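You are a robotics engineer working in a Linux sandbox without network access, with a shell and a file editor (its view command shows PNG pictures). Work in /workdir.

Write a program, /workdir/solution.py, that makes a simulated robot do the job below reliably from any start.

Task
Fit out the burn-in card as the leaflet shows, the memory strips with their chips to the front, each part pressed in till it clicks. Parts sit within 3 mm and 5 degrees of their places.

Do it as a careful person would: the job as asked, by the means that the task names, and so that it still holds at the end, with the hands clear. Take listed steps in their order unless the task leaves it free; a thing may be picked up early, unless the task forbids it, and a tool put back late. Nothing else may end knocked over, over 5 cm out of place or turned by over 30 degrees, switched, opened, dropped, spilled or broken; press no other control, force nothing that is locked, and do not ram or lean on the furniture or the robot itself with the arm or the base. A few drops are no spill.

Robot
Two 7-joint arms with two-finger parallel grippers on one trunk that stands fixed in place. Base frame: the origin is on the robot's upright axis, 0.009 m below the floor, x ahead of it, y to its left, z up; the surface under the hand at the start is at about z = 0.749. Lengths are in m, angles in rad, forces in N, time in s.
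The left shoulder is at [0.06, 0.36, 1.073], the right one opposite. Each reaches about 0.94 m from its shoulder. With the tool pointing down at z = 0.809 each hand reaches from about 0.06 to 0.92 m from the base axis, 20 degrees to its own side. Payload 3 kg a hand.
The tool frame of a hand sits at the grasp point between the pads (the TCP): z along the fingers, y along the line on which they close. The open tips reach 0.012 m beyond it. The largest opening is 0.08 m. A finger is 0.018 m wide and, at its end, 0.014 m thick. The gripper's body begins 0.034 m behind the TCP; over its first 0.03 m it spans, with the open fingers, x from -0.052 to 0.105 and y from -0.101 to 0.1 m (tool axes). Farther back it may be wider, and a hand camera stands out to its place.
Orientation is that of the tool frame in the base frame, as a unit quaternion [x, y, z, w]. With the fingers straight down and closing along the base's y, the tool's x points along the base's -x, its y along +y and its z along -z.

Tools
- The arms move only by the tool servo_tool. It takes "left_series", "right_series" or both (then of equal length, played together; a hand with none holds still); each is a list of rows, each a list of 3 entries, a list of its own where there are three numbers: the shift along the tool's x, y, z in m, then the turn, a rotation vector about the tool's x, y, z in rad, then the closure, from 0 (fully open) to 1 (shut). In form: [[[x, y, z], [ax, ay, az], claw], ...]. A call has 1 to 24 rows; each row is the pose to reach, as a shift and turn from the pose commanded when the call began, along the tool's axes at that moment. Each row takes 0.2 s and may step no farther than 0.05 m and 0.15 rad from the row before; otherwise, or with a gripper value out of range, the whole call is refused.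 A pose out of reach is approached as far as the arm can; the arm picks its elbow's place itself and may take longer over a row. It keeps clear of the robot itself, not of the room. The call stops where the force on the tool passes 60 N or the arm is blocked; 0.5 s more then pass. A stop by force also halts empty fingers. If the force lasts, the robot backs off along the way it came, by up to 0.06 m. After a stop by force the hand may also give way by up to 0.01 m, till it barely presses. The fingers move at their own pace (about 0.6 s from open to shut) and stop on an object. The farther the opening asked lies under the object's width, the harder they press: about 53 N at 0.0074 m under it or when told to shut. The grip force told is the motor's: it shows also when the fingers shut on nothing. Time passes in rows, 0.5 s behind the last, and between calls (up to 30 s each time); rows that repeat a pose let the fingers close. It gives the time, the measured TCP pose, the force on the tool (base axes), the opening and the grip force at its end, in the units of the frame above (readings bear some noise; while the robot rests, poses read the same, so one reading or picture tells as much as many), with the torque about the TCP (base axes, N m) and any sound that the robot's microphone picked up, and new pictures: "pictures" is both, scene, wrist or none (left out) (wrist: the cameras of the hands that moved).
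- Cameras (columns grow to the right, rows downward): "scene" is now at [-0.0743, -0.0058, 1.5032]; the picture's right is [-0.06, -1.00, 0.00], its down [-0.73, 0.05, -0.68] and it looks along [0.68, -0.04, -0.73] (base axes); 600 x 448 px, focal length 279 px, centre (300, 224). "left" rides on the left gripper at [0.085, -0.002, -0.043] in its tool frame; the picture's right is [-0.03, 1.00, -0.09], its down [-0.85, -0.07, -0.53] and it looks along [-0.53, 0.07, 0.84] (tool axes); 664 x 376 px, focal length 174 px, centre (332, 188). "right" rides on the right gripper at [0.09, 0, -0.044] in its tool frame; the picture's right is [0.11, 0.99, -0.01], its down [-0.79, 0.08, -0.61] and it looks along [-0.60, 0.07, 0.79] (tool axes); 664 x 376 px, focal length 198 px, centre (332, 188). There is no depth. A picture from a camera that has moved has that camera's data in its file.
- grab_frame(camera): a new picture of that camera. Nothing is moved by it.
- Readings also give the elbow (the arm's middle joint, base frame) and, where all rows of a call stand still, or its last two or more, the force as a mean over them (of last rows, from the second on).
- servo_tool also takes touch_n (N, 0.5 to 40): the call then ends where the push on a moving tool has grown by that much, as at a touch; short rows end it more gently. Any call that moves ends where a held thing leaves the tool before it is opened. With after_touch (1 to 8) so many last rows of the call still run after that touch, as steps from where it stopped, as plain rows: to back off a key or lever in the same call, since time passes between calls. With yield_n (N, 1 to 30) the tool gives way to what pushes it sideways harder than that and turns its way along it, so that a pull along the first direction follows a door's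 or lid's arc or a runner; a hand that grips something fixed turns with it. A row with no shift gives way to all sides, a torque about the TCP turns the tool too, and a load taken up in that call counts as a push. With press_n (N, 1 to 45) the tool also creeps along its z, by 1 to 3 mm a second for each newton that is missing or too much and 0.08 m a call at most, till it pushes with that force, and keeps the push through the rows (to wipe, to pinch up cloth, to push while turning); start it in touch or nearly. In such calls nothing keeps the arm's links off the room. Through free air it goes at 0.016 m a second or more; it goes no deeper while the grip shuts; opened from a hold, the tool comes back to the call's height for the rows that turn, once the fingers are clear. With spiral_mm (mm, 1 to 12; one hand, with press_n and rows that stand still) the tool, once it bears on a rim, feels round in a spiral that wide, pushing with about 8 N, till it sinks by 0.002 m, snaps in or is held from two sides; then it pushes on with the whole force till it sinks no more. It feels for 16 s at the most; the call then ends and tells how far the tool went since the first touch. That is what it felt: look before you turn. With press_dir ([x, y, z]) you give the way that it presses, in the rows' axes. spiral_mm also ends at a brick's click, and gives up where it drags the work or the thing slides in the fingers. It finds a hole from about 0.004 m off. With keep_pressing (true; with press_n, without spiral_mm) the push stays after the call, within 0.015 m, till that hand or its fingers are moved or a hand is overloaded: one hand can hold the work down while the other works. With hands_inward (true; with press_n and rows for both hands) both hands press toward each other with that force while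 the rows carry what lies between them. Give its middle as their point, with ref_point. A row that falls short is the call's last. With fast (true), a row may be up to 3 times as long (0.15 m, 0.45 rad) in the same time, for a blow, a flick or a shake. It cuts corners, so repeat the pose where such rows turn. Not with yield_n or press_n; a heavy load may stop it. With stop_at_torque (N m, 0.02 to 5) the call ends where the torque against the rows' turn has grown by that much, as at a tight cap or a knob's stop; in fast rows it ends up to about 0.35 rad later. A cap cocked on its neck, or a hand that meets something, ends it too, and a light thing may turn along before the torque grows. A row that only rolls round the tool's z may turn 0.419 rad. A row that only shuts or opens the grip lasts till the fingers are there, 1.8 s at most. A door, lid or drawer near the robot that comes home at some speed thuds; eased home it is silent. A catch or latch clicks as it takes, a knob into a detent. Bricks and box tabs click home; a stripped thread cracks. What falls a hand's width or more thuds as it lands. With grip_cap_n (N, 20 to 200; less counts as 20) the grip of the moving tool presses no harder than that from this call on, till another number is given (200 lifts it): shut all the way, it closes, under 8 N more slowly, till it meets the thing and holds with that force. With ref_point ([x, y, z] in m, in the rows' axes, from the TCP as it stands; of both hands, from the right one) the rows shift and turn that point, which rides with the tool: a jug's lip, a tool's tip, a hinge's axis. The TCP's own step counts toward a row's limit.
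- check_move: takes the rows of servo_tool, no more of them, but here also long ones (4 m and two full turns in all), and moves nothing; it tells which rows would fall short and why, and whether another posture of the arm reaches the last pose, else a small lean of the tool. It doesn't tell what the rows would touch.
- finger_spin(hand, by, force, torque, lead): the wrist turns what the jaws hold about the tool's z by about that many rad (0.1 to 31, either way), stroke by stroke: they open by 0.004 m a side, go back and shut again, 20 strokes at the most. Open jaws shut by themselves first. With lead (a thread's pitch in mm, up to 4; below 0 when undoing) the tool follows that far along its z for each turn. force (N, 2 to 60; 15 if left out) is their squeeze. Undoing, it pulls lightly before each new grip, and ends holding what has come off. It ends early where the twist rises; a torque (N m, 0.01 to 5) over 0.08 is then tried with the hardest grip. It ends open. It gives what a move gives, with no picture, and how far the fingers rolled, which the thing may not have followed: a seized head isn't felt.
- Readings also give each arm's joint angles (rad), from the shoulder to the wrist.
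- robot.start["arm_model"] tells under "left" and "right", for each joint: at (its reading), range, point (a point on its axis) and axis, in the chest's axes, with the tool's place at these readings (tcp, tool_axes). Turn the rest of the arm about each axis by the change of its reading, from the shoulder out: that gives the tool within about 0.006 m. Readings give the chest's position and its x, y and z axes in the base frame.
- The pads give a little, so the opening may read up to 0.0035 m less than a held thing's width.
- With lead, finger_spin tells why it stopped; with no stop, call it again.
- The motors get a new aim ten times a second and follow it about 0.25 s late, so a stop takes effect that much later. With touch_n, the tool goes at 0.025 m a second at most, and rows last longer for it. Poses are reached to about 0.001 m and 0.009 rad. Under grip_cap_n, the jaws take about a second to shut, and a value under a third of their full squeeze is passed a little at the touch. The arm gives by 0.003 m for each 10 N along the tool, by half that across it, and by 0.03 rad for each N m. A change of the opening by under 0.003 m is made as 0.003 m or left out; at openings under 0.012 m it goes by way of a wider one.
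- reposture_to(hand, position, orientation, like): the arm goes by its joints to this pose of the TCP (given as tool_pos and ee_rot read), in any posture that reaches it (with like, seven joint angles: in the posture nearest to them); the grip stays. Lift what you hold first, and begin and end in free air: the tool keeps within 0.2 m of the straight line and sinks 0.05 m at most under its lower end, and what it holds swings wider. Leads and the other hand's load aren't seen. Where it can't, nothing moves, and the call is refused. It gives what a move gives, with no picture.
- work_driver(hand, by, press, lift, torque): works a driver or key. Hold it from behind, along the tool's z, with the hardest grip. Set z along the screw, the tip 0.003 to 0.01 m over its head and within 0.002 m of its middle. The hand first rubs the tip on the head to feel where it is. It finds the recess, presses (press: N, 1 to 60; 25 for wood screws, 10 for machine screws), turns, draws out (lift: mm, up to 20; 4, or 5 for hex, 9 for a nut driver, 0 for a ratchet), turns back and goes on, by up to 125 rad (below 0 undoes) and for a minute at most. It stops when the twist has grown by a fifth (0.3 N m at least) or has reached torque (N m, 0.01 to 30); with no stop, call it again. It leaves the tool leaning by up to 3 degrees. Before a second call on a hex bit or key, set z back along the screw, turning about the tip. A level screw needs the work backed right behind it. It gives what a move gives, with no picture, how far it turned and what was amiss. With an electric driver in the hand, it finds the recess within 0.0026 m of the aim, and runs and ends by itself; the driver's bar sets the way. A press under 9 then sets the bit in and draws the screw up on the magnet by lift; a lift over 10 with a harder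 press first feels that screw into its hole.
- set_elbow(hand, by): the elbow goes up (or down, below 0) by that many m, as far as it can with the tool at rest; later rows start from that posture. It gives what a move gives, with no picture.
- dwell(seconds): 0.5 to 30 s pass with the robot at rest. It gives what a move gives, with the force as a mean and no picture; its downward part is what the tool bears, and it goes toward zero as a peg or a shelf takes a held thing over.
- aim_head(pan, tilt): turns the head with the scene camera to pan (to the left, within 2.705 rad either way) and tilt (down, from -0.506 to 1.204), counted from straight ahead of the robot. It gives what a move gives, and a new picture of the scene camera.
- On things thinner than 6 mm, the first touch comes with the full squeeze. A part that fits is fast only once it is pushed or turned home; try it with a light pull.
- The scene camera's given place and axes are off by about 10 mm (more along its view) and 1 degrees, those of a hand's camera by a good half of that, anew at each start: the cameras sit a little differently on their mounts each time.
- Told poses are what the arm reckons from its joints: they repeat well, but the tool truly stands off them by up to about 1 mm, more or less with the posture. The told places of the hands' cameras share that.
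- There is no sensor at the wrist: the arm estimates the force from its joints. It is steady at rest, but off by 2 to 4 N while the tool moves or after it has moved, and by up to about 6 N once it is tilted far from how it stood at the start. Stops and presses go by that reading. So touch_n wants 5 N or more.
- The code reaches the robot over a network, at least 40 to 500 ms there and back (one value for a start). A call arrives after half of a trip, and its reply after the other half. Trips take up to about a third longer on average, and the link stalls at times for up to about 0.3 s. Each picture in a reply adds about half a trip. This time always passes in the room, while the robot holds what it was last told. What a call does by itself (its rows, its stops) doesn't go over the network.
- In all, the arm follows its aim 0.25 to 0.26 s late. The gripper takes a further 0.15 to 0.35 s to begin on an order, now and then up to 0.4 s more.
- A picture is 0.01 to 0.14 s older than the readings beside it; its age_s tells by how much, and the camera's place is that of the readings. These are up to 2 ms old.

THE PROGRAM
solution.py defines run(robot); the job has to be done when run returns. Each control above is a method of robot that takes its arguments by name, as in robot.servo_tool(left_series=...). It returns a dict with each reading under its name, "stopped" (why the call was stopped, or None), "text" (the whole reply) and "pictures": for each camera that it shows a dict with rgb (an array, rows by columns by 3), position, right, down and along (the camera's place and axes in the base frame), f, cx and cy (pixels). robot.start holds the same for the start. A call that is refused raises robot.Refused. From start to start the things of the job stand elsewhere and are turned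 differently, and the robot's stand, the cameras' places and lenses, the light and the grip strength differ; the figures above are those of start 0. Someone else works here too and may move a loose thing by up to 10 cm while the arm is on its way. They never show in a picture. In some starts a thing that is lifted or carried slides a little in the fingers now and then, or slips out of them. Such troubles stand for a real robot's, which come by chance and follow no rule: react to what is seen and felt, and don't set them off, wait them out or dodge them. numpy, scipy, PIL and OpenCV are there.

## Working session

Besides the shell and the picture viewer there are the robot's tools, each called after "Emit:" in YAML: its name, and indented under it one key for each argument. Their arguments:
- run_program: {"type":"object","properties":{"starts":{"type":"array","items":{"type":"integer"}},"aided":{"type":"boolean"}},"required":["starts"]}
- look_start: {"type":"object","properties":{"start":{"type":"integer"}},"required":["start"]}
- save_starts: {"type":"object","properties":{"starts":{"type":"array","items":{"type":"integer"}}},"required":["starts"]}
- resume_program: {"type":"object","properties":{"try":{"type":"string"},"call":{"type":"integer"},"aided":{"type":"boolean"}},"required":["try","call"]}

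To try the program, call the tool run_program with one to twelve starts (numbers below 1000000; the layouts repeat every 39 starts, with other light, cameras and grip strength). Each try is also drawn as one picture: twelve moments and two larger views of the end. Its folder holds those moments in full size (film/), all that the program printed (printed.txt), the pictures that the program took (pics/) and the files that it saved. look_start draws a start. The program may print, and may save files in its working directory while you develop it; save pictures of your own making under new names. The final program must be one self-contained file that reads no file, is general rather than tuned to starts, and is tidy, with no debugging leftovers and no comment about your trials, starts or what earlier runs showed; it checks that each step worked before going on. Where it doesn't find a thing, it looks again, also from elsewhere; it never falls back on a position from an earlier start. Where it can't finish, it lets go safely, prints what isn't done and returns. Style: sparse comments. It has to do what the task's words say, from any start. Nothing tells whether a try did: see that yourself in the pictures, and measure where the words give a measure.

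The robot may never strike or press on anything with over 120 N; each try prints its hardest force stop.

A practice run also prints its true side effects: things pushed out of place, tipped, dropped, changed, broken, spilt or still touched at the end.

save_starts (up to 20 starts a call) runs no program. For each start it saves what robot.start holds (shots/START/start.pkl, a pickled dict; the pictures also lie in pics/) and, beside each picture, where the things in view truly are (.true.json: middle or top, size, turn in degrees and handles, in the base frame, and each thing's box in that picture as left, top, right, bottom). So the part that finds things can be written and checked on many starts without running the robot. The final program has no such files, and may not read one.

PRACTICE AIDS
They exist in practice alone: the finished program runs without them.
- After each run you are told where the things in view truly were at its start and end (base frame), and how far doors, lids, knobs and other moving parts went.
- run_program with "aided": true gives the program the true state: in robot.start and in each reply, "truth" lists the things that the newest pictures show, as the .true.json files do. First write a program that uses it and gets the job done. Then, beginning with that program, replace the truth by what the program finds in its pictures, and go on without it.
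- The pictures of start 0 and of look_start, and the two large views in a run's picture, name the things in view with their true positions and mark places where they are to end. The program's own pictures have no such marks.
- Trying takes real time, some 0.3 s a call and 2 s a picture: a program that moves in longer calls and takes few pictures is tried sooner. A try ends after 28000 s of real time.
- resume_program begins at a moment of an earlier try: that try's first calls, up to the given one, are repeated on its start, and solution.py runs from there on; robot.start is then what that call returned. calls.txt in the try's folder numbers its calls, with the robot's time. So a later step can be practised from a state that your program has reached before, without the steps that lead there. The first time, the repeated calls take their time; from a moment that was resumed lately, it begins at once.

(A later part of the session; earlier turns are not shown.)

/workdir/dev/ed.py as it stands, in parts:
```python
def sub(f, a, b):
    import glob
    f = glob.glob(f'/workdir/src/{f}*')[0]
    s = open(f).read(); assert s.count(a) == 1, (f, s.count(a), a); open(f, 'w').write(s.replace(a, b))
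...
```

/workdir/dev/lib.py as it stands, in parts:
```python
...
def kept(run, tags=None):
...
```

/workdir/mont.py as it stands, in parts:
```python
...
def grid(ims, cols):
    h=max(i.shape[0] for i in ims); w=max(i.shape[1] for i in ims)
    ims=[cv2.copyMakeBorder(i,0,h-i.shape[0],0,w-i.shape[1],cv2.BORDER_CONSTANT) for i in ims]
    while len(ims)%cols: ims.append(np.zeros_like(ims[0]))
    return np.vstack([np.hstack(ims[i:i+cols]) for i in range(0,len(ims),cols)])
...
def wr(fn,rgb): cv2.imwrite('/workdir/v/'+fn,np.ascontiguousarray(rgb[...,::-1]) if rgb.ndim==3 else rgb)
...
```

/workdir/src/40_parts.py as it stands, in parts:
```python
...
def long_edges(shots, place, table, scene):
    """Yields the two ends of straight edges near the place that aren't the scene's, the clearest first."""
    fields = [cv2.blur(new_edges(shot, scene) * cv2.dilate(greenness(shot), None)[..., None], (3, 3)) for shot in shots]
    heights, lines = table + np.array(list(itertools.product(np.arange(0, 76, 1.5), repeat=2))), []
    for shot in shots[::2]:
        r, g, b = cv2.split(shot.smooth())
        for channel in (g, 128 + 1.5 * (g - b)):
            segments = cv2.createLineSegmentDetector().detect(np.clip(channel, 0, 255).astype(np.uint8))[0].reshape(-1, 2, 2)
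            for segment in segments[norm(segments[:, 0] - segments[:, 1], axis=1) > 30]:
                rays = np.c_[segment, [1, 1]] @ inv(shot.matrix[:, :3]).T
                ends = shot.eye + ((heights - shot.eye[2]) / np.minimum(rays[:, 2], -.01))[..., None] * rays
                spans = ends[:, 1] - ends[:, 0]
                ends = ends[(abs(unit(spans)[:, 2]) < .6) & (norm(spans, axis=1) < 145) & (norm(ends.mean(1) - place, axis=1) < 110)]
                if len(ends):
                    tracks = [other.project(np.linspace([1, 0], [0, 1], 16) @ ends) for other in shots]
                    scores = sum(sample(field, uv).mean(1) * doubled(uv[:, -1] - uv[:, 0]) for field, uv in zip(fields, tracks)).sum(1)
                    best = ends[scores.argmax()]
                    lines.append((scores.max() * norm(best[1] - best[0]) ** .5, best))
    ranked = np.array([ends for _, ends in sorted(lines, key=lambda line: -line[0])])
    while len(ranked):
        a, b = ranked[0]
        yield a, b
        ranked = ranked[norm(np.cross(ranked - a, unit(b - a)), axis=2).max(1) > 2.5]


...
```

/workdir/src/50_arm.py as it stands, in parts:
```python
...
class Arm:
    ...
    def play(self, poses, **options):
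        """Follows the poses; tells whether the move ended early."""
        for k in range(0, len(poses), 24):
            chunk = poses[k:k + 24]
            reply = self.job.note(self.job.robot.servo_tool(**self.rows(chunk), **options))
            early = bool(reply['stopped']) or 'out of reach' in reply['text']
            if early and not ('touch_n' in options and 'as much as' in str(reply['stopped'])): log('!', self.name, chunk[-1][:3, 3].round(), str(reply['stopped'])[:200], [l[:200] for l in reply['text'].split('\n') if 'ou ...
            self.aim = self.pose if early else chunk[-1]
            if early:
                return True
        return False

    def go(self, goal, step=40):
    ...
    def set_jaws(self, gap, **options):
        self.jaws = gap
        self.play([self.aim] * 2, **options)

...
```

```bash
cd /workdir && cat src/45_bench.py src/30_camera.py; cat dev/lib.py dev/sim.py dev/stray.py dev/ed.py dev/regress.py
```

```text
# ---------------------------------------------------------------- the bench

class Bench:
    """What is known of the card, the stands for the parts and everything else on the bench."""

    def __init__(self):
        self.card, self.table, self.scale, self.stands = frame([650, 0, 755]), 755 - BOARD, 1., {}
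        self.fitted, self.pairs, self.cloud = [], [], np.zeros((0, 3))
        self.chart()

    def shape(self, kind):
        return shape_of(kind, self.scale)

    def seats(self, kind, mouth):
        """The poses in which a part may sit in its socket."""
        corners = self.shape(kind).corners
        foot = corners[corners[:, 2] < corners[:, 2].min() + .1].mean(0)
        seat = self.card @ frame((mouth - PLUNGE[kind] * Z) * self.scale - foot)
        return seat @ BOTH_WAYS[:1 if kind == 'strip' else 2]

    def card_solids(self):
        solids = [(material, points * self.scale) for material, points in card_solids()]
        return solids + [solid for kind, T in self.fitted for solid in placed(self.shape(kind).solids, T)]

    def known(self, strips=()):
        things = [*self.stands.items(), *(('strip', T) for T in strips)]
        return placed(self.card_solids(), self.card) + [solid for kind, T in things for solid in placed(self.shape(kind).solids, T)]

    def is_on_mat(self, shape, T):
        return apply(T, shape.corners)[:, 2].min() < self.table + 2.5

    def is_on_card(self, T):
        return (abs((inv(self.card) @ T)[:2, 3]) < [110, 90]).all() and T[2, 3] > self.card[2, 3]

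    def is_fitted(self, T):
        return any((abs((inv(self.card @ seat) @ T)[:3, 3]) < np.array(BODY[kind]) / 2 + [0, 4 * (kind == 'strip'), 0]).all()
                   for kind, seat in self.fitted)

    def is_racked(self, T):
        slots = np.outer(RACK_SLOTS, Y) + RACKED * Z
        return 'rack' in self.stands and norm(apply(self.stands['rack'], slots * self.scale) - T[:3, 3], axis=1).min() < 5

    def see(self, shots):
        """Takes in stereo pairs of shots."""
        points = np.vstack([stereo(a, b) for a, b in zip(shots[::2], shots[1::2])])
        points = np.vstack([self.cloud, points[points[:, 2] > self.table + 3]])
        _, distinct = np.unique((points / 1.4).astype(int) @ [2 ** 24, 2 ** 12, 1], return_index=True)
        self.cloud = without_strays(carve(points[distinct], shots), self.table)
        self.chart()

    def beside(self, solids, margin):
        """The cloud without the points over or under the solids."""
        return self.cloud[Relief(*AREA).add_solids(solids).grown(margin).depth(self.cloud) < -500]

    def chart(self, modelled=(), margin=5, others=()):
        """Draws the height maps, in which the others stand in for the cloud at the modelled solids."""
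        self.exact = Relief(*AREA, self.table).add_solids([points for _, points in self.known()] + list(others))
        cloud = self.beside([apply(self.card, self.card_solids()[0][1]), *modelled], margin)
        self.seen = Relief(*AREA).add_points(cloud[self.exact.grown(4).depth(cloud) < 0])
        heights = np.maximum(self.seen.heights, np.where(self.exact.heights > self.table + .1, self.exact.heights, -1e3))
        self.near, self.wide = Relief(*AREA, heights).grown(3), Relief(*AREA, np.maximum(heights, self.table)).grown(12)

    def crowding(self, poses, gap):
        """A cost for how near the hand comes to things in each pose; endless where it would hit them."""
        costs = []
        for k in range(0, len(poses), 200):
            fingers, body = (apply(poses[k:k + 200], points) for points in hand_points(round(gap)))
            hits = (self.exact.depth(fingers).max(1) > .5) | (self.near.depth(body).max(1) > 0)
            hits |= body[..., 2].min(1) < self.table + 3
            cost = np.clip(self.near.depth(fingers), 0, 6).sum(1) / 120 + np.clip(self.seen.depth(fingers), 0, 8).sum(1) / 25
            costs += list(np.where(hits, np.inf, cost + np.clip(self.wide.depth(body).max(1), 0, 12) / 8))
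        return np.array(costs)

    def tightness(self, poses, gap):
        """A cost for poses in which the fingertips only just miss a known solid."""
        beside = Relief(*AREA, cv2.dilate(self.exact.heights, None))
        return np.clip(beside.depth(apply(poses, fingertips(gap))).max(1, initial=0) - .5, 0, 4)

    def ways_out(self, shape, T):
        """The three best shifts, each with its cost, by which the part at T might slide into the open."""
        ground, body = Relief(*AREA, np.maximum(self.exact.heights, self.seen.heights)), skin([apply(T, shape.corners)], 3)
        pulls = turn(np.outer(heading(T[:3, 0]) + np.arange(0, 360, 15), Z)) @ X * min(np.ptp(shape.corners), 55)
        track = body + np.linspace(0, 1, 12)[:, None, None, None] * pulls[:, None]
        snags = np.clip(ground.depth(track) - np.maximum(ground.depth(body), 0) - .5, 0, 3).mean((0, 2))
        costs = 30 * snags + np.clip(ground.grown(20).depth(track[-1]) - 20, 0, 4).mean(1)
        return [(costs[k], pulls[k]) for k in np.argsort(costs)[:3]]

    def lumps(self):
        """The middles of unknown things that are about as large as the heat sink."""
        tops = Relief(*AREA).add_points(self.cloud[self.exact.grown(3).depth(self.cloud) < -7]).grown(3).heights
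        for window in ndimage.find_objects(ndimage.label(tops > 0)[0]):
            low, high = np.array([(k.start, k.stop) for k in window]).T * AREA[2] + AREA[0]
            if 24 < min(high - low) and max(high - low) < 60 and 20 < tops[window].max() - self.table < 80:
                yield np.r_[(low + high) / 2, max(tops[window].max() - 26, self.table + 5)]

    def in_sight(self, place, eyes):
        rays = place + 12 * Z + unit(eyes - place)[:, None] * np.arange(45, 200, 4)[:, None]
        return (self.near.depth(rays) > 0).sum(1) < 2


@lru_cache
def shape_of(kind, scale):
    return Shape(MODELS[kind], scale, {'holder': 3, 'strip': 2}.get(kind, 1.2))


def placed(solids, T):
    return [(material, apply(T, points)) for material, points in solids]


# ---------------------------------------------------------------- ways to hold a part

AREA = (200, -750), (1200, 750), 1.5
SLACK = 7


def skin(solids, spacing):
    points, random = [], np.random.default_rng(0)
    for corners in solids:
        for a, b, c in corners[ConvexHull(corners).simplices]:
            points += list(random.dirichlet([.5] * 3, int(2 * norm(np.cross(b - a, c - a)) / spacing ** 2)) @ [a, b, c])
    _, distinct = np.unique(np.round(np.array(points) / spacing), axis=0, return_index=True)
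    return np.vstack([*solids, np.array(points)[distinct]])


@lru_cache
def hand_points(gap):
    solids = hand_solids(gap)
    return skin(solids[-4:], 3.5), skin(solids[:-4], 15)


def fingertips(gap):
    return np.array([(x, side * (gap / 2 + y), z) for x in range(-9, 10, 3) for y in np.linspace(-2, 14, 6)
                     for side in (-1, 1) for z in (12, 7, 2)])


@lru_cache
def hand_relief(gap):
    """The room that a hand takes up while it comes along its z and closes to the gap."""
    area, solids = ((-200, -200), (200, 200), .5), hand_solids(gap)
    relief = Relief(*area).add_solids(solids[-4:] + hand_solids(gap + SLACK)[-4:]).grown(1.2)
    relief.heights = np.maximum(relief.heights, Relief(*area).add_solids(solids[:-4]).grown(2.5).heights)
    return relief


def hold_costs(grips, half):
    """Costs of tool poses in a part's frame: for a weak hold, and for pressing the part in like that."""
    weak, awkward = [], []
    for grip in grips:
        across = np.eye(3)[abs(grip[:3, 1]).argmax()]
        face = face_points(tuple(half * (1 - across)))
        x, _, z = ((face - grip[:3, 3]) @ grip[:3, :3]).T
        contact = face[(abs(x) < 8.4) & (z > -9.5) & (z < 11.6)]
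        share = min(len(contact) / np.prod(np.minimum(4 * half * (1 - across) + 1, 34)), 1)
        middle, extent = (contact.mean(0), norm(contact.std(0)) + .1) if len(contact) else (half, .1)
        weak.append(.6 * (1 / share - 1) + norm(middle) / 40 if share > .15 else np.inf)
        awkward.append(6 * norm(middle[:2]) / half[0] + 4 / extent + 8 * (1 + grip[2, 2]) if grip[2, 2] < -.74 else np.inf)
    return np.array(weak), np.array(awkward)


@lru_cache
def face_points(half):
    return np.array(list(itertools.product(*[np.linspace(-h, h, int(4 * h) + 1) for h in half])))


@lru_cache
def grips_of(kind, scale):
    """For each way of closing on the part: the width, tool poses in the part's frame, and their two costs."""
    half, groups = np.array(BODY[kind]) * scale / 2, []
    sides = (0, 10, 20, 32, 45) if kind == 'strip' else (0, 4, 8, 10, 12)
    offsets = itertools.product(sorted({*sides, *np.negative(sides)}), [0], np.array([-7, -4, -2.5, -1.7, -.8, .8, 2, 4, 6.5]) - 12)
    offsets = frame(list(offsets))
    for axis in (Y, Z) if kind == 'strip' else (X, Y):
        width, start = 2 * half @ axis, Y if axis[2] else -Z
        turns = [turn(axis * k) @ np.c_[np.cross(way * axis, start), way * axis, start]
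                 for k in range(0, 360, 10) for way in (1, -1)]
        grips = (frame(R=np.array(turns))[:, None] @ offsets).reshape(-1, 4, 4)
        closed = Relief((-200, -200), (200, 200), .5).add_solids(hand_solids(width + 2.6))
        grips = grips[[closed.depth(apply(T, shape_of(kind, scale).edge)).max() < -2 for T in inv(grips)]]
        weak, awkward = hold_costs(grips, half)
        groups.append((width, *(each[weak < np.inf] for each in (grips, weak, awkward))))
    return groups


def rough_grips(shape, T):
    """For each direction of closing, the width of the part at T and tool poses that hold it anyhow."""
    long = np.ptp(shape.corners) > 100
    corners = (shape.corners * [not long, 1, 1]) @ T[:3, :3].T
    middles = apply(T, np.outer(range(-60, 61, 6) if long else [0], X))
    offsets = itertools.product([0] if long else range(-10, 11, 2), [0], (-2, -5, -8, -11.2, -10.5 - corners[:, 2].max() / 2))
    offsets = frame([offset for offset in offsets if long or offset[2] < -7])
    for azimuth in heading(T[:3, 0]) + np.arange(0, 360, 180 if long else 6):
        turns = np.array([tool(azimuth, tilt) for tilt in (-24, -12, 0, 12, 21, 30, 45)])
        span = corners @ turns[0, :, 1]
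        poses = frame(middles[:, None] + turns[0, :, 1] * (span.min() + span.max()) / 2, turns)
        yield np.ptp(span), (poses[:, :, None] @ offsets).reshape(-1, 4, 4)


def righting_grips(shape, T):
    """Widths and tool poses with which the closing fingers stand the leaning strip at T upright."""
    up = T[:3, 2] * np.sign(T[2, 2])
    turns = np.array([tool(heading(T[:3, 0]) + way, tilt) for way in (0, 180) for tilt in (0, 15, 30)])
    for bite in (10, 14) if .4 < up[2] < .98 else ():
        tops = apply(T, np.outer(range(-48, 49, 12), X)) + up * shape.corners[:, 2].max()
        poses = frame(tops[:, None] - bite / 2 * up * [1, 1, 2], turns) @ frame(-12 * Z)
        yield bite * norm(up[:2]) + 3, poses.reshape(-1, 4, 4)


def touches(shape, T):
    """Tool poses in which the closed fingertips rest on the part at T, and how far off its middle they do."""
    top = Relief(*AREA).add_solids([apply(T, shape.corners)]).grown(1.5)
    half = int(shape.corners[:, 0].max())
    spots = list(itertools.product(range(-half, half + 1, half // 3), range(-15, 16, 3), [0]))
    turns = np.array([tool(azimuth) for azimuth in range(0, 360, 45)])
    poses = frame(T[:3, 3], turn(Z * heading(T[:3, 0]))) @ frame(np.array(spots)[:, None], turns).reshape(-1, 4, 4)
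    tips = apply(poses, fingertips(0))
    depths = top.depth(tips) - 1.5
    bearing = (depths > depths.max(1, keepdims=True) - 1) & (depths > -50)
    k = np.flatnonzero(bearing.sum(1) > 4)
    middles = (tips[k] * bearing[k, :, None]).sum(1) / bearing[k].sum(1)[:, None]
    off = norm((middles - T[:3, 3])[:, :2], axis=1) / half + norm((middles - poses[k, :3, 3])[:, :2], axis=1) / 12
    return shifted(poses[k], np.outer(depths[k].max(1), Z)), off


def facing(a, b, side):
    """The part's axes such that a hand along its a comes from above on that side, and one along its b from the other."""
    up, across = -unit(a + b), unit(b - a) * side
    return np.stack([np.cross(across, up), across, up], -2)


def best_takers(grips, width, takers, room=0):
    """For each grip, the cheapest of the takers (cost, width, grip) for which it leaves room, and the cost."""
    costs, choices = np.full(len(grips), np.inf), np.zeros(len(grips), int)
    points = np.vstack([*hand_points(round(width)), hand_points(round(width + SLACK))[0]])
    tips = np.array([(x, y * (width / 2 + 1), z) for x in (-8, 8) for y in (-1, 1) for z in (-9, 2, 11)])
    for index, (cost, other_width, other) in enumerate(takers):
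        apart = np.degrees(np.arccos(np.clip(grips[:, :3, 2] @ other[:3, 2], -1, 1)))
        total = cost + ((apart - 85) / 35) ** 2
        k = np.flatnonzero((apart > 45) & (total < costs - .1))
        for some in (tips, points[::12], points):
            k = k[hand_relief(other_width).depth(apply(inv(other) @ grips[k], some)).max(1) < -room]
        costs[k], choices[k] = total[k], index
    return costs, choices


# ---------------------------------------------------------------- pictures

class Camera:
    """What is learnt about a camera: the error of its told pose, its colour balance and the mat's look."""

    def __init__(self):
        self.error = np.zeros(6)
        self.gain = np.ones(3, np.float32)
        self.mat = np.array(COLOURS['mat'])


class Shot:
    def __init__(self, picture, camera, base):
        self.rgb, self.f, self.camera = picture['rgb'], picture['f'], camera
        self.open = np.ones(self.rgb.shape[:2], np.uint8)
        self.centre = np.array([picture['cx'], picture['cy']]) - .5
        axes = np.array([picture['right'], picture['down'], picture['along']]).T
        self.told = base @ frame(np.array(picture['position']) * 1000, turn(turn_of(axes)))
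        self.correct(camera.error)

    def correct(self, error):
        self.pose = self.told @ frame(error[:3], turn(error[3:]))
        self.eye = self.pose[:3, 3]
        lens = np.array([[self.f, 0, self.centre[0]], [0, self.f, self.centre[1]], [0, 0, 1]])
        self.matrix = lens @ inv(self.pose)[:3]

    def project(self, points):
        q = points @ self.matrix[:, :3].T + self.matrix[:, 3]
        return q[..., :2] / np.maximum(q[..., 2:], 1)

    def sees(self, points):
        ahead = (points - self.eye) @ self.pose[:3, 2] > 20
        return ahead & (sample(self.open, self.project(points)[None], cv2.INTER_NEAREST)[0] > 0)

    def paint(self, image, points, value):
        if ((points - self.eye) @ self.pose[:3, 2]).max() > 20:
            outline = cv2.convexHull(np.clip(self.project(points) * 16, -3e5, 3e5).astype(np.int32))
            cv2.fillConvexPoly(image, outline, value, shift=4)

    def flatten(self, image, T, cell, half):
        """The image as it would lie on T's xy plane, half cells to each side of its origin."""
        H = self.matrix @ T @ np.array([[cell, 0, -cell * half[0]], [0, cell, -cell * half[1]], [0, 0, 0], [0, 0, 1]])
        size = 2 * int(half[0]) + 1, 2 * int(half[1]) + 1
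        flat = cv2.warpPerspective(image, H, size, flags=cv2.INTER_LINEAR | cv2.WARP_INVERSE_MAP)
        flat[np.add.outer(np.arange(size[1]) * H[2, 1], np.arange(size[0]) * H[2, 0]) + H[2, 2] < 20] = 0
        return flat

    def without(self, solids):
        """The shot with the solids taken out of the open part of its view."""
        shot, mask = copy.copy(self), np.ones_like(self.open)
        for points in solids:
            self.paint(mask, points, 0)
        shot.open = self.open & cv2.erode(mask, np.ones((5, 5), np.uint8), borderValue=0)
        return shot

    @cached_property
    def bare(self):
        """1 where the bare mat shows."""
        r, g, b = cv2.split(np.log((cv2.blur(self.rgb, (3, 3)) + 5.) / (self.camera.mat + 5)))
        mask = (abs(r - g) < .07) & (abs(g - b) < .05) & (g > -.5) & (g < .25)
        return cv2.morphologyEx(mask * self.open, cv2.MORPH_OPEN, None)

    @lru_cache(16)
    def smooth(self):
        return cv2.GaussianBlur(np.sqrt(self.rgb * self.camera.gain + 8) * 16, (0, 0), .6)


def sample(image, uv, how=cv2.INTER_LINEAR):
    return cv2.remap(image, np.asarray(uv, np.float32), None, how)


def match_edges(shot, shape, T, reach):
    """Edge samples of the shape with the nearest image edge to each, and how many were looked for."""
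    k = shape.visible_edges(apply(inv(T), shot.eye))
    if len(k):
        k = k[shot.sees(apply(T, shape.edge[k]))]
    if not len(k):
        return np.zeros((0, 3)), np.zeros((0, 2)), np.zeros((0, 2)), 0
    uv = shot.project(apply(T, shape.edge[k]))
    along = unit(shot.project(apply(T, shape.edge[k] + shape.along[k] * .1)) - uv)
    across = along[:, ::-1] * [1, -1]
    steps = np.arange(-reach - .5, reach + .51, .125)
    line, image = uv[:, None] + across[:, None] * steps[:, None], shot.smooth()
    profile = sum(sample(image, line + along[:, None] * side, cv2.INTER_CUBIC) for side in (-.7, 0, .7)) / 3
    hue = shape.by_hue[k]
    profile[hue] = 1.5 * (profile[hue] - profile[hue].mean(2, keepdims=True))
    slope, steps = norm(profile[:, 8:] - profile[:, :-8], axis=2), steps[5:-5]
    peaks = slope[:, 1:-1] * ((slope[:, 1:-1] >= slope[:, 2:]) & (slope[:, 1:-1] > slope[:, :-2]))
    best = (peaks * np.exp(-.5 * (steps / reach) ** 2)).argmax(1)
    found = peaks[np.arange(len(k)), best] > 6
    return shape.edge[k][found], (uv + across * steps[best, None])[found], across[found], len(k)


def misses(shots, matches, T, scale=1.):
    return np.concatenate([((shot.project(apply(T, points * scale)) - uv) * across).sum(1)
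                           for shot, (points, uv, across, _) in zip(shots, matches)])


def agreement(errors, matches):
    return (abs(errors) < .6).sum() / max(sum(match[3] for match in matches), 10)


def fit_edges(shots, shape, start, spread, axes=np.eye(3), reaches=(2, 1.5, 1.2, 1.2)):
    """Refines a pose within spread (along axes); also gives the share of the edges that agree."""
    basis, x, T = np.kron(np.eye(2), axes), np.zeros(6), start
    for reach in reaches:
        matches = [match_edges(shot, shape, T, reach) for shot in shots]
        x, _ = solve(lambda v: misses(shots, matches, nudged(start, basis @ v)), x, 0, spread, reach / 4, 2)
        T = nudged(start, basis @ x)
    return T, agreement(misses(shots, matches, T), matches)
import sys, glob, pickle, time, os
os.environ['OMP_NUM_THREADS'] = os.environ['OPENBLAS_NUM_THREADS'] = '1'
sys.path.insert(0, '/workdir')
from mont import grid, up, wr
for _f in sorted(glob.glob('/workdir/src/*.py')): exec(compile(open(_f).read(), _f, 'exec'))
np.set_printoptions(suppress=True, precision=2, linewidth=200)
def load(run):
    if isinstance(run, int): run = [r for r in sorted(glob.glob(f'/workdir/runs/*_start{run}')) if os.path.exists(r + '/data.pkl')][-1]
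    d = pickle.load(open(run + '/data.pkl', 'rb'))
    files = sorted((f for f in glob.glob(run + '/pics/*.png') if not os.path.basename(f).startswith('000_')), key=lambda f: int(os.path.basename(f).split('_')[0]))
    cams = {k: Camera() for k in ('left', 'right')}
    for k in cams: cams[k].error = d['err'][k]
    if os.path.exists(run + '/cal.pkl'):
        d['cal'] = pickle.load(open(run + '/cal.pkl', 'rb'))
        for k in cams: cams[k].error, cams[k].gain = d['cal'][k][2:]
        d['card'], d['scale'] = d['cal']['right'][0], (d['cal']['right'][1] + d['cal']['left'][1]) / 2
    d['table'] = d['card'][2, 3] - BOARD * d['scale']
    shots = []
    for f, l in zip(files, d['log']):
        s = Shot(dict(l['pic'], rgb=cv2.imread(f)[..., ::-1].copy()), cams[l['arm']], np.eye(4))
        h=hand_solids(l['gap']); s.cover([apply(l['hand'],q) for q in h[:1]+h[-4:]])
        s.tag, s.arm, s.truth, s.q = l['tag'], l['arm'], l.get('truth'), l.get('q')
        shots.append(s)
    d['shots'], d['cams'], d['run'] = shots, cams, run
    front=apply(d['card'],np.array([(x,y,-BOARD) for x in range(-200,201,20) for y in range(-220,-99,20)]))
    for k in cams:
        cams[k].mat=np.median(np.vstack([sample(s.rgb,s.project(front)[None])[0][s.sees(front)] for s in shots if s.arm==k and s.tag=='cal']),0)
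    return d
def overlay(shot, shape, T, s=4, pad=8, gamma=.7, colour=(255, 0, 255), more=()):
    u = shot.project(apply(T, shape.corners))
    a = np.maximum(u.min(0).astype(int) - pad, 0); b = u.max(0).astype(int) + pad
    crop = shot.rgb[a[1]:b[1], a[0]:b[0]]
    if not crop.size: return np.zeros((8, 8, 3), np.uint8)
    im = up((255 * (crop / 255.) ** gamma).astype(np.uint8), s)
    for sh, TT, col in [(shape, T, colour)] + list(more):
        if col is None: continue
        k = sh.visible_edges(apply(inv(TT), shot.eye))
        for q in (shot.project(apply(TT, sh.edge[k])) - a + .5) * s - .5: cv2.circle(im, (int(q[0] * 8), int(q[1] * 8)), 7, col, -1, cv2.LINE_AA, 3)
    return im
ALL = (0, 1, 2, 3, 6, 9, 10, 12, 14, 15, 17, 18, 50)
KIND = {'flash carrier': 'flash', 'heat sink': 'sink', 'orange relay': 'relay', 'blade fuse': 'fuse', 'bias link': 'link', 'memory strip': 'strip', 'memory strip holder': 'rack', 'plug holder': 'holder'}
def groups(d):
    g = {}
    for s in d['shots']:
        if isinstance(s.tag, tuple): g.setdefault(s.tag[1], []).append(s)
    return sorted([(KIND[v[0].tag[0]], np.array(v[0].tag[2]) * 1000, v) for v in g.values()], key=lambda e: e[0])
def crop(s, p, half, z):
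    u = s.project(np.array(p, float))
    return up(cv2.getRectSubPix(s.rgb, (2 * half, 2 * half), (round(u[0]) + .5, round(u[1]) + .5)), z)
cv2.setNumThreads(1)
def pmap(f, xs):
    from multiprocessing import Pool
    return Pool(2).map(f, xs, 1)
def kept(run, tags=None):
    if isinstance(run, int): run = [r for r in sorted(glob.glob(f'/workdir/runs/*_start{run}')) if os.path.exists(r + '/kept.pkl')][-1]
    scale, K = pickle.load(open(run + '/kept.pkl', 'rb'))
    files = sorted((f for f in glob.glob(run + '/pics/*.png') if not os.path.basename(f).startswith('000_')), key=lambda f: int(os.path.basename(f).split('_')[0]))
    out = []
    for tag, shots, a, line in K:
        if tags and tag not in tags: continue
        S = []
        for e in shots:
            s = Shot.__new__(Shot); s.__dict__.update(e); s.camera = Camera(); s.camera.__dict__.update(e['camera'])
            s.rgb = cv2.imread(files[e['n']])[..., ::-1].copy(); s.open = cv2.imdecode(e['open'], 0); S.append(s)
        out.append((S, *a))
    return scale, out
from lib import *
import lib
lib.log=log=lambda *a: print(*a)
lib.keep=lambda *a: None
lib.off=lambda *a: ''
class R:
    start={f'{n}_{k}':v for n in('left','right') for k,v in dict(tool_pos=[.4,0,1.],ee_rot=[0,1,0,0],opening=.08).items()}
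def job_from(run, n=0):
    scale,K=kept(run,['survey'])
    j=Job(R()); b=j.bench; b.scale=scale
    j.survey_shots,b.cloud,b.card,b.stands,b.fitted=K[n]; b.table=b.card[2,3]-BOARD*scale; b.stands=b.stands if isinstance(b.stands,dict) else {'holder':b.stands}; b.chart()
    return j
def upto(j,n):
    so=[(k,m) for k,ms in STEPS for m in ms]; b=j.bench
    b.fitted=[(k,inv(b.card)@b.seats(k,m)[0]) for k,m in so[:n]]; b.chart(); j.kind,j.mouth=so[n]
from lib import *
D=[]
for r in sorted(glob.glob('/workdir/runs/026*')):
    if not os.path.exists(r+'/kept.pkl'): continue
    sc,K=kept(r,['drop'])
    D+=[(r[-2:],sc,*k) for k in K]
def prep(i):
    name,sc,S,place,table,known,truth=D[i]
    for t in truth:
        if t['name']=='memory strip holder':
            T=frame([*np.array(t['centre'][:2])*1000,table],turn(Z*(t['yaw']+90)))
            T,_=fit_edges(S,shape_of('rack',sc),T,FLAT); known=known+placed(shape_of('rack',sc).solids,T)
    return name,sc,S,place,table,known,[t for t in truth if t['name']=='memory strip']
def err(T,truth):
    t=min(truth,key=lambda t:norm(np.array(t['centre'])*1000-T[:3,3]))
    return f"{(np.array(t['centre'])*1000-T[:3,3]).round(1)} yaw {wrap(t['yaw']-heading(T[:3,0])):.0f} tilt {t['tilt']}/{np.degrees(np.arccos(T[2,2])):.0f}"
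N=len(D)
for r in ('025_start16','025_start17','025_start15','025_start18'):
    sc,K=kept('/workdir/runs/'+r,['look'])
    D+=[(r[-2:],sc,S,place,table,known,[]) for S,kind,place,table,known in K if kind=='strip'][1:10]
def sub(f, a, b):
    import glob
    f = glob.glob(f'/workdir/src/{f}*')[0]
    s = open(f).read(); assert s.count(a) == 1, (f, s.count(a), a); open(f, 'w').write(s.replace(a, b))
def between(f, a, b, new):
    import glob
    f = glob.glob(f'/workdir/src/{f}*')[0]
    s = open(f).read(); assert s.count(a) == 1, (f, s.count(a), a)
    i = s.index(a); k = s.index(b, i + 1) if b else len(s)
    open(f, 'w').write(s[:i] + new + s[k:])
from lib import *
import re
def f(r):
    scale,K0=pickle.load(open(r+'/kept.pkl','rb')); lines=[k[3] for k in K0 if k[0]=='look']; del K0
    L=open(r+'/log.txt').read().split('\n'); sc,K=kept(r,['look']); out=[]
    for (S,kind,place,table,known),n in zip(K,lines):
        m=re.match(r'  locate \[(.*?)\] (\S+) off \[(.*?)\]',L[n])
        if kind=='strip' or not m: continue
        p,old,off=np.array(m[1].split(),float),float(m[2]),np.array(m[3].split(),float)
        T,share=locate(S,shape_of(kind,sc),place,table,Shape(known,spacing=4))
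        out.append((r[-11:],n,kind,norm(off),old,share,norm(T[:3,3]-p)))
    return out
R=sum(pmap(f,[r for g in sys.argv[1:] for r in sorted(glob.glob(f'/workdir/runs/{g}*'))]),[])
good=[r for r in R if r[3]<3]
print(len(good),np.mean([r[4] for r in good]),np.mean([r[5] for r in good]))
for r in R:
    if (r[3]<3 and (r[6]>1.5 or r[5]<r[4]-.07)) or (r[3]>=3 and max(r[4:6])>.48): print(*[round(x,2) if isinstance(x,float) else x for x in r])
```

```bash
cd /workdir && cat src/10_geometry.py; cat dev/lg.sh; ls runs | tail -8; nproc; free -g | head -2
```

```text
"""Fits out the burn-in card. Lengths are in mm, angles in degrees, poses are 4 x 4 matrices."""
import contextlib
import copy
import itertools
from collections import namedtuple
from functools import cached_property, lru_cache

import cv2
import numpy as np
from scipy import ndimage
from scipy.spatial import ConvexHull
from scipy.spatial.transform import Rotation

X, Y, Z = np.eye(3)
CORNERS = np.array(list(itertools.product((-1, 1), repeat=3)))
norm = np.linalg.norm
SIGHTS = np.array([v / norm(v) for v in itertools.product(range(-3, 4), repeat=3) if max(np.abs(v)) == 3])


class Trouble(Exception):
    """A step didn't work out."""


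# ---------------------------------------------------------------- geometry

def unit(v):
    return v / (norm(v, axis=-1, keepdims=True) + 1e-12)


def turn(vector):
    return Rotation.from_rotvec(vector, degrees=True).as_matrix()


def turn_of(R):
    return Rotation.from_matrix(R).as_rotvec(degrees=True)


def frame(p=(0, 0, 0), R=np.eye(3)):
    p = np.asarray(p, float)
    T = np.zeros(np.broadcast_shapes(p.shape[:-1], R.shape[:-2]) + (4, 4))
    T[..., :3, :3], T[..., :3, 3], T[..., 3, 3] = R, p, 1
    return T


def inv(T):
    return np.linalg.inv(T)


def apply(T, points):
    return points @ np.swapaxes(T[..., :3, :3], -1, -2) + (T[..., None, :3, 3] if T.ndim > 2 else T[:3, 3])


def shifted(T, by):
    return frame(T[..., :3, 3] + by, T[..., :3, :3])


def nudged(T, x):
    """T shifted by x[:3] and turned about its own origin by x[3:6]."""
    return frame(T[..., :3, 3] + x[..., :3], turn(x[..., 3:6]) @ T[..., :3, :3])


def difference(A, B):
    return np.concatenate([A[..., :3, 3] - B[:3, 3], turn_of(A[..., :3, :3] @ B[:3, :3].T)], -1)


def heading(v):
    return np.degrees(np.arctan2(v[..., 1], v[..., 0]))


def wrap(degrees):
    return (degrees + 180) % 360 - 180


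def angle(a, b, axis):
    return np.degrees(np.arctan2((np.cross(a, b) * axis).sum(-1), (a * b).sum(-1)))


def swing(a, b):
    """The shortest turn from direction a to direction b."""
    axis = np.cross(a, b)
    return unit(axis) * np.degrees(np.arctan2(norm(axis), a @ b))


def tool(azimuth, tilt=0):
    """Tool axes with the camera toward azimuth; a tilt over 0 raises the camera."""
    return turn(Z * azimuth) @ turn(-Y * tilt) @ np.diag([1., -1, -1])


def box(x, y, low, high, width, depth, bevel=0):
    half = np.array([width, depth, high - low]) / 2
    points = np.vstack([CORNERS * (half - bevel * (1 - e)) for e in np.eye(3)]) if bevel else CORNERS * half
    return points + [x, y, (low + high) / 2]


def rod(x, y, low, high, radius):
    a = np.arange(12) * np.pi / 6
    return np.vstack([np.c_[x + radius * np.cos(a), y + radius * np.sin(a), 0 * a + z] for z in (low, high)])


def solve(residuals, x, prior, spread, soft, rounds=3):
    """Robust least squares with x held near prior by spread; gives x and its covariance."""
    for _ in range(rounds):
        r = residuals(x)
        J = np.array([residuals(x + e * .01) - r for e in np.eye(len(x))]).T / .01
        weighted = J.T / (1 + (r / soft) ** 2)
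        cov = inv(weighted @ J + np.diag(np.power(spread, -2.)))
        x = x - cov @ (weighted @ r + (x - prior) / np.square(spread))
    return x, cov


class Shape:
    """Convex solids, each as (material, corner points), with samples along their edges."""

    def __init__(self, solids, scale=1., spacing=1.5):
        self.solids = [(material, points * scale) for material, points in solids]
        self.materials, self.spacing = sorted({material for material, _ in solids}), spacing
        self.hulls = [ConvexHull(points) for _, points in self.solids]
        self.corners = np.vstack([points for _, points in self.solids])
        planes = [np.unique(hull.equations.round(5), axis=0) for hull in self.hulls]
        self.planes = np.vstack(planes)
        self.first = np.cumsum([0] + [len(p) for p in planes])[:-1]
        rows = []
        for (material, points), hull in zip(self.solids, self.hulls):
            for face, side in itertools.product(range(0 if material in FAINT else hull.nsimplex), range(3)):
                other = hull.neighbors[face, side]
                n1, n2 = hull.equations[[face, other], :3]
                if other < face or n1 @ n2 > .999:
                    continue
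                a, b = points[np.delete(hull.simplices[face], side)]
                count = int(norm(b - a) / spacing + .3)
                rows += [[*(a + (b - a) * (k + .5) / count), *unit(b - a), *n1, *n2, material in BY_HUE]
                         for k in range(count)]
        self.edge, self.along, self.n1, self.n2, by_hue = np.split(np.reshape(rows, (-1, 13)), [3, 6, 9, 12], 1)
        self.by_hue = by_hue[:, 0] > 0

    def depth(self, points):
        """How deep each point lies in each solid."""
        return -np.maximum.reduceat(points @ self.planes[:, :3].T + self.planes[:, 3], self.first, 1)

    def hides(self, points, eye):
        a = points @ self.planes[:, :3].T + self.planes[:, 3] + .02
        b = self.planes[:, :3] @ eye + self.planes[:, 3] + .02
        t = a / (a - b + 1e-12)
        enter = np.maximum.reduceat(np.where(b < a, t, 0), self.first, 1)
        leave = np.minimum.reduceat(np.where(b >= a, t, 1), self.first, 1)
        return (np.maximum(enter, 0) < leave).any(1)

    def visible_edges(self, eye):
        sight = unit(eye - self.edge)
        a, b = (sight * self.n1).sum(1), (sight * self.n2).sum(1)
        crease = ~self.by_hue & (a > .3) & (b > .3) & ((self.n1 * self.n2).sum(1) < .5)
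        k = np.flatnonzero((a * b < 0) | crease)
        return k[~self.hides(self.edge[k], eye)]

    @cached_property
    def resting_sides(self):
        """The normals of the hull's broad sides over which the origin lies."""
        hull = ConvexHull(self.corners)
        a, b, c = np.moveaxis(self.corners[hull.simplices], 1, 0)
        normals, offsets = hull.equations[:, :3], hull.equations[:, 3]
        stable = (offsets - offsets[:, None] * normals @ normals.T).max(1) < .01
        return normals[stable & (norm(np.cross(b - a, c - a), axis=1) > hull.area / 25)]

    @cached_property
    def aspects(self):
        """Samples of the faces and of the edges, and the area or length that each stands for from each of SIGHTS."""
        random, points, areas, materials = np.random.default_rng(0), [], [], []
        density = 2500 / sum(hull.area for hull in self.hulls)
        for (material, corners), hull in zip(self.solids, self.hulls):
            for (a, b, c), plane in zip(corners[hull.simplices], hull.equations):
                area = norm(np.cross(b - a, c - a)) / 2
                count = int(area * density) + 1
                points += list(random.dirichlet([1, 1, 1], count) @ [a, b, c])
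                areas += [plane[:3] * area / count] * count
                materials += [self.materials.index(material)] * count
        points, materials = np.array(points), np.array(materials)
        seen = np.maximum(SIGHTS @ np.transpose(areas), 0) * [~self.hides(points, sight * 500) for sight in SIGHTS]
        faces, face_weights = thin_out(np.c_[points, materials * 1e3], seen, 150)
        seen = np.array([np.bincount(self.visible_edges(sight * 500), minlength=len(self.edge)) for sight in SIGHTS])
        edges, edge_weights = thin_out(np.c_[self.edge, abs(self.along) * 1e3], seen * self.spacing, 110)
        return points[faces], materials[faces], face_weights, self.edge[edges], self.along[edges], edge_weights


def thin_out(points, weights, count):
    """Evenly spread picks among the points, each with the weights of the points nearest to it."""
    used = weights.astype(bool).mean(0) > .03
    picks, distance, owner = [], np.where(used, np.inf, 0), np.zeros(len(points), int)
    while len(picks) < count and distance.any():
        picks.append(distance.argmax())
        away = norm(points - points[picks[-1]], axis=1)
        owner[away < distance] = len(picks) - 1
        distance = np.minimum(distance, away)
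    return picks, ((weights * used) @ np.eye(len(picks))[owner]).astype(np.float32)
r=$(ls -d /workdir/runs/*_start$1 | tail -1); echo "== $r"
grep -v "push\|track\|^holder\|reposture\|   ->\|^  strip\|  change\|  taker\|  mem\|  rack\|^leads\|^cal\|^card\|  meeting\|  offer \|fitted off\|heard snap\|down False 0.0\|^None" $r/log.txt | grep -v "locate .*\] 0\.[0-3][0-9]\? off" | sed -n "${2:-1},${3:-80}p" | sed 's/\(\.[0-9]\)[0-9]*\( \|\]\)\(.*\]\)/\1\2\3/g' | cut -c1-${4:-135}
031_start39
031_start51
031_start52
031_start53
032_start41
032_start47
032_start53
032_start94
2
               total        used        free      shared  buff/cache   available
Mem:               3           0           3           0           0           3
```

```bash
cd /workdir && grep -n -B6 -A8 "left the tool" runs/032_start94/log.txt | cut -c1-260 | head -60
```

```text
30-  reposture left [-0.88 0.07 0.61 2.25 -0.15 1.18 -0.19]
31-   -> [-0.33 0.05 0.05 2.26 -0.11 1.17 -0.22]
32-  pick right 6.4 w 29 tilt 0 grip [45. 10. 0.] off [-0.6 -1.5 -1.4] yaw -0 tilt 90/90
33-  confirm [-0.08 -0.99 0. 0.05] 0.41
34-  down True 0.8 [-1.2 -1.8 1.4]
35-  closed 29.0 28.8 18.2 [-1.1 -1.6 0.8]
36:! right [693. 20. 805.] stopped in row 3 (right hand): the held thing left the tool; the commanded pose is now the measured one []
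37-TROUBLE the arm was held up
38-strip (-22, 70, 8.1) t 423.6
39-  lost at [472. 107. 787.]
40-TROUBLE it slipped out of the fingers
41-strip (-22, 70, 8.1) t 428.9
42-  reposture right [-0.83 0.06 0.55 2.27 -0.14 1.16 -0.2]
43-   -> [-0.26 0.06 -0.02 2.26 -0.1 1.17 -0.22]
44-holder [670.01 -142.11 749.84] 0.66 28
```

```bash
cd /workdir && grep -h -A1 "left the tool" runs/*/log.txt | grep -v "left the tool\|^--" | cut -c1-22 | sed 's/[0-9]\+/N/g' | sort | uniq -c; grep -h "left the tool" runs/*/log.txt | sed 's/[0-9.-]\+/N/g' | sort | uniq -c; grep -h -B1 "lost at" runs/02[2-9]*/log.txt | grep -v "lost at\|^--" | sed 's/[0-9.-]\+/N/g' | cut -c1-90 | sort | uniq -c
```

```text
      4   closed N.N N.N N.N 
      1   held left [N.N N.N -
      1   seat cost [inf]
      7 TROUBLE it slipped out
      5 TROUBLE the arm was he
      1 holder [N.N -N.N
      6 ! left [N N N] stopped in row N (left hand): the held thing left the tool; the commanded pose is now the measured one []
      2 ! left [N N N] stopped in row N (right hand): the held thing left the tool; the commanded pose is now the measured one []
      3 ! right [N N N] stopped in row N (left hand): the held thing left the tool; the commanded pose is now the measured one []
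      8 ! right [N N N] stopped in row N (right hand): the held thing left the tool; the commanded pose is now the measured one []
      3    N> [N N N N N N N]
      1   closed N N N [N N N]
      5   heard thud
      1   meeting [N N N] [N, N, None, N, N, None] [N N N] [N N N]
      2   meeting [N N N] [N, None, None, N, None, None] [N N N] [N N N]
      2   meeting [N N N] [None, N, None, None, N, None] [N N N] [N N N]
      4   meeting [N N N] [None, N, None, None, None, None] [N N N] [N N N]
      3   seat cost [N N]
      1   seat cost [N inf]
      8   seat cost [N]
      1   touch (N, N) [N N N N N N] [N N N] off [N N N] yaw N tilt N/N
      1   track [N N N N] [N N N]
      3 strip (N, N, N) t N
```

```bash
cd /workdir && for r in runs/0[12]*; do [ -f $r/log.txt ] && awk -v r=$r '/^(strip|relay|fuse|flash|sink|link) \(/{k=$1} /left the tool/{print r, k}' $r/log.txt; done | awk '{c[$2]++} END{for(k in c) print k, c[k]}'; ls runs | wc -l; ls runs | tr '\n' ' '
```

```text
flash 1
strip 6
link 6
fuse 1
86
002_start0 003_start0 004_start0 005_start0 006_start0 007_start0 008_start0 009_start11 009_start39 010_start0 011_start0 012_start10 012_start17 012_start18 013_start0 013_start1 013_start12 013_start14 013_start15 013_start2 013_start3 013_start50 013_start6 013_start9 014_start0 015_start0 016_start0 017_start0 018_start0 018_start1 018_start2 018_start3 019_start3 020_start0 020_start3 021_start1 021_start3 022_start2 022_start3 022_start4 022_start5 023_start10 023_start11 023_start6 023_start7 023_start8 023_start9 024_start12 024_start13 024_start14 024_start9 025_start15 025_start16 025_start17 025_start18 026_start39 026_start40 026_start42 026_start44 026_start46 026_start49 026_start51 026_start52 027_start16 027_start17 027_start46 028_start19 028_start42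 028_start55 028_start56 029_start15 029_start16 029_start17 029_start19 030_start18 030_start40 030_start44 030_start49 031_start39 031_start51 031_start52 031_start53 032_start41 032_start47 032_start53 032_start94 
```

```bash
cd /workdir && grep -B2 -A3 "left the tool" runs/02[3-9]*/log.txt runs/03[01]*/log.txt | sed 's/runs\///; s/\/log.txt//; s/the commanded.*//' | cut -c1-150 | head -70
```

```text
025_start15-TROUBLE it slipped out of the fingers
025_start15-strip (-22, -5, 8.1) t 708.6
025_start15:! right [333. -276. 883.] stopped in row 15 (right hand): the held thing left the tool; 
025_start15-holder [607.63 -313.02 749.66] 0.4 28
025_start15-  locate [544.04 81.16 755.75] 0.21 off [91.9 -185.2 24.3] yaw -74 tilt 1/38
025_start15-  locate [438.53 -98.87 749.64] 0.75 off [0.5 -0.1 1.5] yaw 1 tilt 90/90
--
025_start15-  down True 0.8 [0.7 1.5 3.3]
025_start15-  closed 29.8 29.7 18.8 [-0.4 1. 2.3]
025_start15:! left [430. -143. 784.] stopped in row 2 (left hand): the held thing left the tool; 
025_start15-TROUBLE the arm was held up
025_start15-strip (-22, -5, 8.1) t 854.2
025_start15-  lost at [372. -56. 789.]
--
025_start15-  offer left [1. 0.2 -0.6 -2.3 -0.3 -1.2] 0.66 off [0.3 0.1 0.2] yaw -1 tilt 56/55
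025_start15-  taker 4.0 w 2 [15.9 0. 14.43] [-0.34 0. -0.94]
025_start15:! right [450. -170. 836.] stopped in row 2 (left hand): the held thing left the tool; 
025_start15-  closed 2.4 1.7 39.9 [1. 0.3 2.1]
025_start15-  seat cost [3.25]
025_start15-  reposture left [-0.62 0.06 0.35 2.25 -0.13 1.17 -0.2]
--
025_start17-  down True 0.6 [-2.9 -1.2 0.5]
025_start17-  closed 29.5 29.2 17.4 [-2.7 -0.6 0.4]
025_start17:! left [384. -107. 774.] stopped in row 2 (left hand): the held thing left the tool; 
025_start17-TROUBLE the arm was held up
025_start17-strip (-22, -5, 8.1) t 1794.1
025_start17-  lost at [463. 67. 778.]
--
031_start39-  offer left [0.4 0.6 1.5 3. 0.3 1.6] 0.53 off [0.4 0.9 0.7] yaw -179 tilt 42/40
031_start39-  taker 2.7 w 2 [2.74 0. 7.52] [-0.34 0. -0.94]
031_start39:! right [454. -30. 809.] stopped in row 2 (left hand): the held thing left the tool; 
031_start39-  closed 2.4 2.2 49.2 [1.4 0.7 0.2]
031_start39-  seat cost [2.5]
031_start39-  reposture left [-1.38 0.11 1.11 2.26 -0.21 1.18 -0.14]
```

```bash
cd /workdir/dev && cat > e1.py <<'EOF'
from ed import *
sub('40', """            segments = cv2.createLineSegmentDetector().detect(np.clip(channel, 0, 255).astype(np.uint8))[0].reshape(-1, 2, 2)
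""", """            found = cv2.createLineSegmentDetector().detect(np.clip(channel, 0, 255).astype(np.uint8))[0]
            segments = np.reshape([] if found is None else found, (-1, 2, 2))
""")
sub('50', """            self.aim = self.pose if early else chunk[-1]
            if early:
""", """            self.aim = self.pose if early else chunk[-1]
            if self.load and 'left the tool' in str(reply['stopped']):
                self.set_jaws(self.jaws)
            if early:
""")
EOF
python3 e1.py; bash lg.sh 47 1 70 150
```

```text
== /workdir/runs/032_start47
strip (-22, 70, 8.1) t 115.2
  pick left 2.3 w 2 tilt 0 grip [0. 0. 10.] off [-0.5 -0.1 0.4] yaw 0 tilt 2/0
  confirm [0.3 -0.84 -0.01 0.54] 0.67
  closed 2.4 2.3 30.9 [-0.6 -1.8 0.1]
  seat cost [0.57]
  lost at [713. 97. 826.]
TROUBLE it slipped out of the fingers
strip (-22, 70, 8.1) t 261.0
  locate [711.2 142.07 760.66] 0.73 off [-1.3 -1. -0.7] yaw -0 tilt 28/30
  pick right 7.7 w 2 tilt 36 grip [15.91 0. 7.56] off [-1.3 -1. -0.7] yaw -0 tilt 28/30
  confirm [-1.5 -0.75 0.12 -0.25] 0.71
  closed 2.4 2.5 31.0 [-1.5 2.7 2.7]
  seat cost [3.78]
  touch (0, 0) [0.3 1.1 5. 0. 0.1 -0.] [1. 2.2 1.7] off [-0.2 -1.5 -0.5] yaw 0 tilt 2/0
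  pressed True [-0.2 0.2 1. 0.6 -0.1 -0.1]
strip (-22, 45, 8.1) t 488.7
  pick left 4.2 w 2 tilt 10 grip [-3.3 0. 18.71] off [-0.2 0.2 0.3] yaw 0 tilt 4/0
  confirm [0.1 0.17 -0. -0.03] 0.61
  closed 2.4 1.6 30.7 [-1.3 -0.7 0.]
  seat cost [1.17]
  lost at [697. 83. 840.]
TROUBLE it slipped out of the fingers
strip (-22, 45, 8.1) t 580.1
  locate [717.1 13.36 760.77] 0.52 off [-10.1 11.6 10.3] yaw -0 tilt 1/169
  pick right 19.1 rough [15.41 -52.8 0.] w 0 tilt 0 grip [-2.43 -8.19 -25.87] off [-10.1 11.6 10.3] yaw -0 tilt 1/169
  confirm [-0.0 0.11 0.02 -0.19] 0.43
  drag -6.0 [0.1 2.8 1.6]
  dragged [-0.3 -0.31 0.27] [0.1 2.4 0.8]
TROUBLE it had to be drawn into the open first
strip (-22, 45, 8.1) t 733.6
  locate [624.8 -73.74 765.72] 0.46 off [82.1 98.8 5.2] yaw -90 tilt 1/156
  locate [717.7 16.52 759.76] 0.5 off [-10.6 8.5 11.3] yaw -0 tilt 1/171
  locate [717.9 19.13 761.1] 0.53 off [-10.9 5.8 9.9] yaw 0 tilt 1/170
  pick right 20.0 rough [14.89 -52.95 0.] w 0 tilt 0 grip [-2.21 -10.64 -25.41] off [-10.9 5.8 9.9] yaw 0 tilt 1/170
  confirm [-0.3 2.11 0.11 0.09] 0.56
  drag -6.0 [0.4 1.3 1.]
  dragged [-0.0 -0.36 0.3] [-0.3 2.4 0.1]
TROUBLE it had to be drawn into the open first
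strip (-22, 45, 8.1) t 843.8
  locate [627.9 -77.02 759.86] 0.54 off [79.1 102.1 11.1] yaw 90 tilt 1/26
  pick right 8.8 w 2 tilt 28 grip [16.4 0. 22.18] off [79.1 102.1 11.1] yaw 90 tilt 1/26
  confirm [0.2 0.21 -0. 0.17] 0.4
  closed 2.4 0.0 23.7 [1.3 3.4 1.1]
TROUBLE the fingers missed it
strip (-22, 45, 8.1) t 888.5
  locate [627.0 -75.87 762.62] 0.57 off [79.9 101. 8.3] yaw -90 tilt 1/154
  pick right 11.2 w 2 tilt 33 grip [-6.5 0. -17.85] off [79.9 101. 8.3] yaw -90 tilt 1/154
  confirm [-0.0 -0.19 0.02 -0.29] 0.65
  closed 2.4 0.0 24.2 [1.3 2.8 1.2]
TROUBLE the fingers missed it
strip (-22, 45, 8.1) t 932.8
  locate [624.3 -75.21 762.88] 0.53 off [82.7 100.3 8.1] yaw -90 tilt 1/154
  pick right 11.7 w 2 tilt 32 grip [26.65 0. -20.34] off [82.7 100.3 8.1] yaw -90 tilt 1/154
  confirm [-0.5 -0.25 0.02 0.27] 0.34
  closed 2.4 0.0 24.5 [1.6 1.8 1.2]
TROUBLE the fingers missed it
strip (-22, 45, 8.1) t 973.5
  locate [623.0 -75.22 761.93] 0.6 off [83.9 100.3 9.] yaw 90 tilt 1/26
  pick right 7.1 w 2 tilt 26 grip [-10. 0. 19.] off [83.9 100.3 9.] yaw 90 tilt 1/26
  confirm [0.3 0.44 -0. -0.1] 0.47
  down True -3.0 [-1.1 2.6 8.6]
  closed 2.4 0.0 23.8 [1.3 3. 2.2]
TROUBLE the fingers missed it
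strip (-22, 45, 8.1) t 1018.9
  locate [624.3 -76.09 761.17] 0.51 off [82.6 101.2 9.8] yaw 90 tilt 1/25
  pick right 8.5 w 2 tilt 25 grip [0. 0. 19.] off [82.6 101.2 9.8] yaw 90 tilt 1/25
  confirm [0.3 0.4 0. -0.17] 0.46
  down True -3.0 [-1.6 3.3 7.3]
  closed 2.4 0.0 24.0 [0.7 4.8 4.3]
TROUBLE the fingers missed it
```

```bash
cd /workdir/dev && cat > t.py <<'EOF'
from lib import *
sc,K=kept(47,['look'])
for i,k in enumerate(K): print(i,k[1],k[2].round(), len(k[0]))
S=K[3][0]; S2=K[7][0]
wr('a.png',grid([S[0].rgb,S[2].rgb,S[4].rgb,S2[0].rgb],2))
EOF
python3 t.py; cat ../mont.py
```

```text
0 strip [719. 218. 751.] 6
1 strip [713.  97. 758.] 6
2 strip [713.  97. 758.] 6
3 strip [695.  80. 766.] 6
4 strip [730. -29. 744.] 6
5 strip [695.  80. 766.] 6
6 strip [695.  80. 766.] 6
7 strip [730. -23. 744.] 6
8 strip [730. -23. 744.] 6
9 strip [730. -23. 744.] 6
10 strip [730. -23. 744.] 6
11 strip [730. -23. 744.] 6
12 strip [730. -23. 744.] 6
13 strip [730. -23. 744.] 6
14 strip [730. -23. 744.] 6
15 strip [730. -23. 744.] 6
16 strip [730. -23. 744.] 6
17 strip [730. -23. 744.] 6
18 strip [695.  80. 766.] 6
19 strip [695.  80. 766.] 6
20 strip [663.  30. 751.] 6
21 strip [636.  64. 758.] 6
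22 strip [456. 126. 744.] 6
23 strip [456. 126. 744.] 6
24 strip [658.  37. 751.] 6
25 strip [723. 237. 751.] 6
26 strip [659.  38. 766.] 6
27 strip [455. 165. 744.] 6
import cv2, numpy as np, pickle, sys, glob
def last_run(k=-1): return sorted(glob.glob('/workdir/runs/*'))[k]
def grid(ims, cols):
    h=max(i.shape[0] for i in ims); w=max(i.shape[1] for i in ims)
    ims=[cv2.copyMakeBorder(i,0,h-i.shape[0],0,w-i.shape[1],cv2.BORDER_CONSTANT) for i in ims]
    while len(ims)%cols: ims.append(np.zeros_like(ims[0]))
    return np.vstack([np.hstack(ims[i:i+cols]) for i in range(0,len(ims),cols)])
def up(im,s): return cv2.resize(np.ascontiguousarray(im),None,fx=s,fy=s,interpolation=cv2.INTER_CUBIC)
def wr(fn,rgb): cv2.imwrite('/workdir/v/'+fn,np.ascontiguousarray(rgb[...,::-1]) if rgb.ndim==3 else rgb)
def pics(run): return [r['pictures'][c] for n,c,r in pickle.load(open(run+'/log.pkl','rb'))]
```

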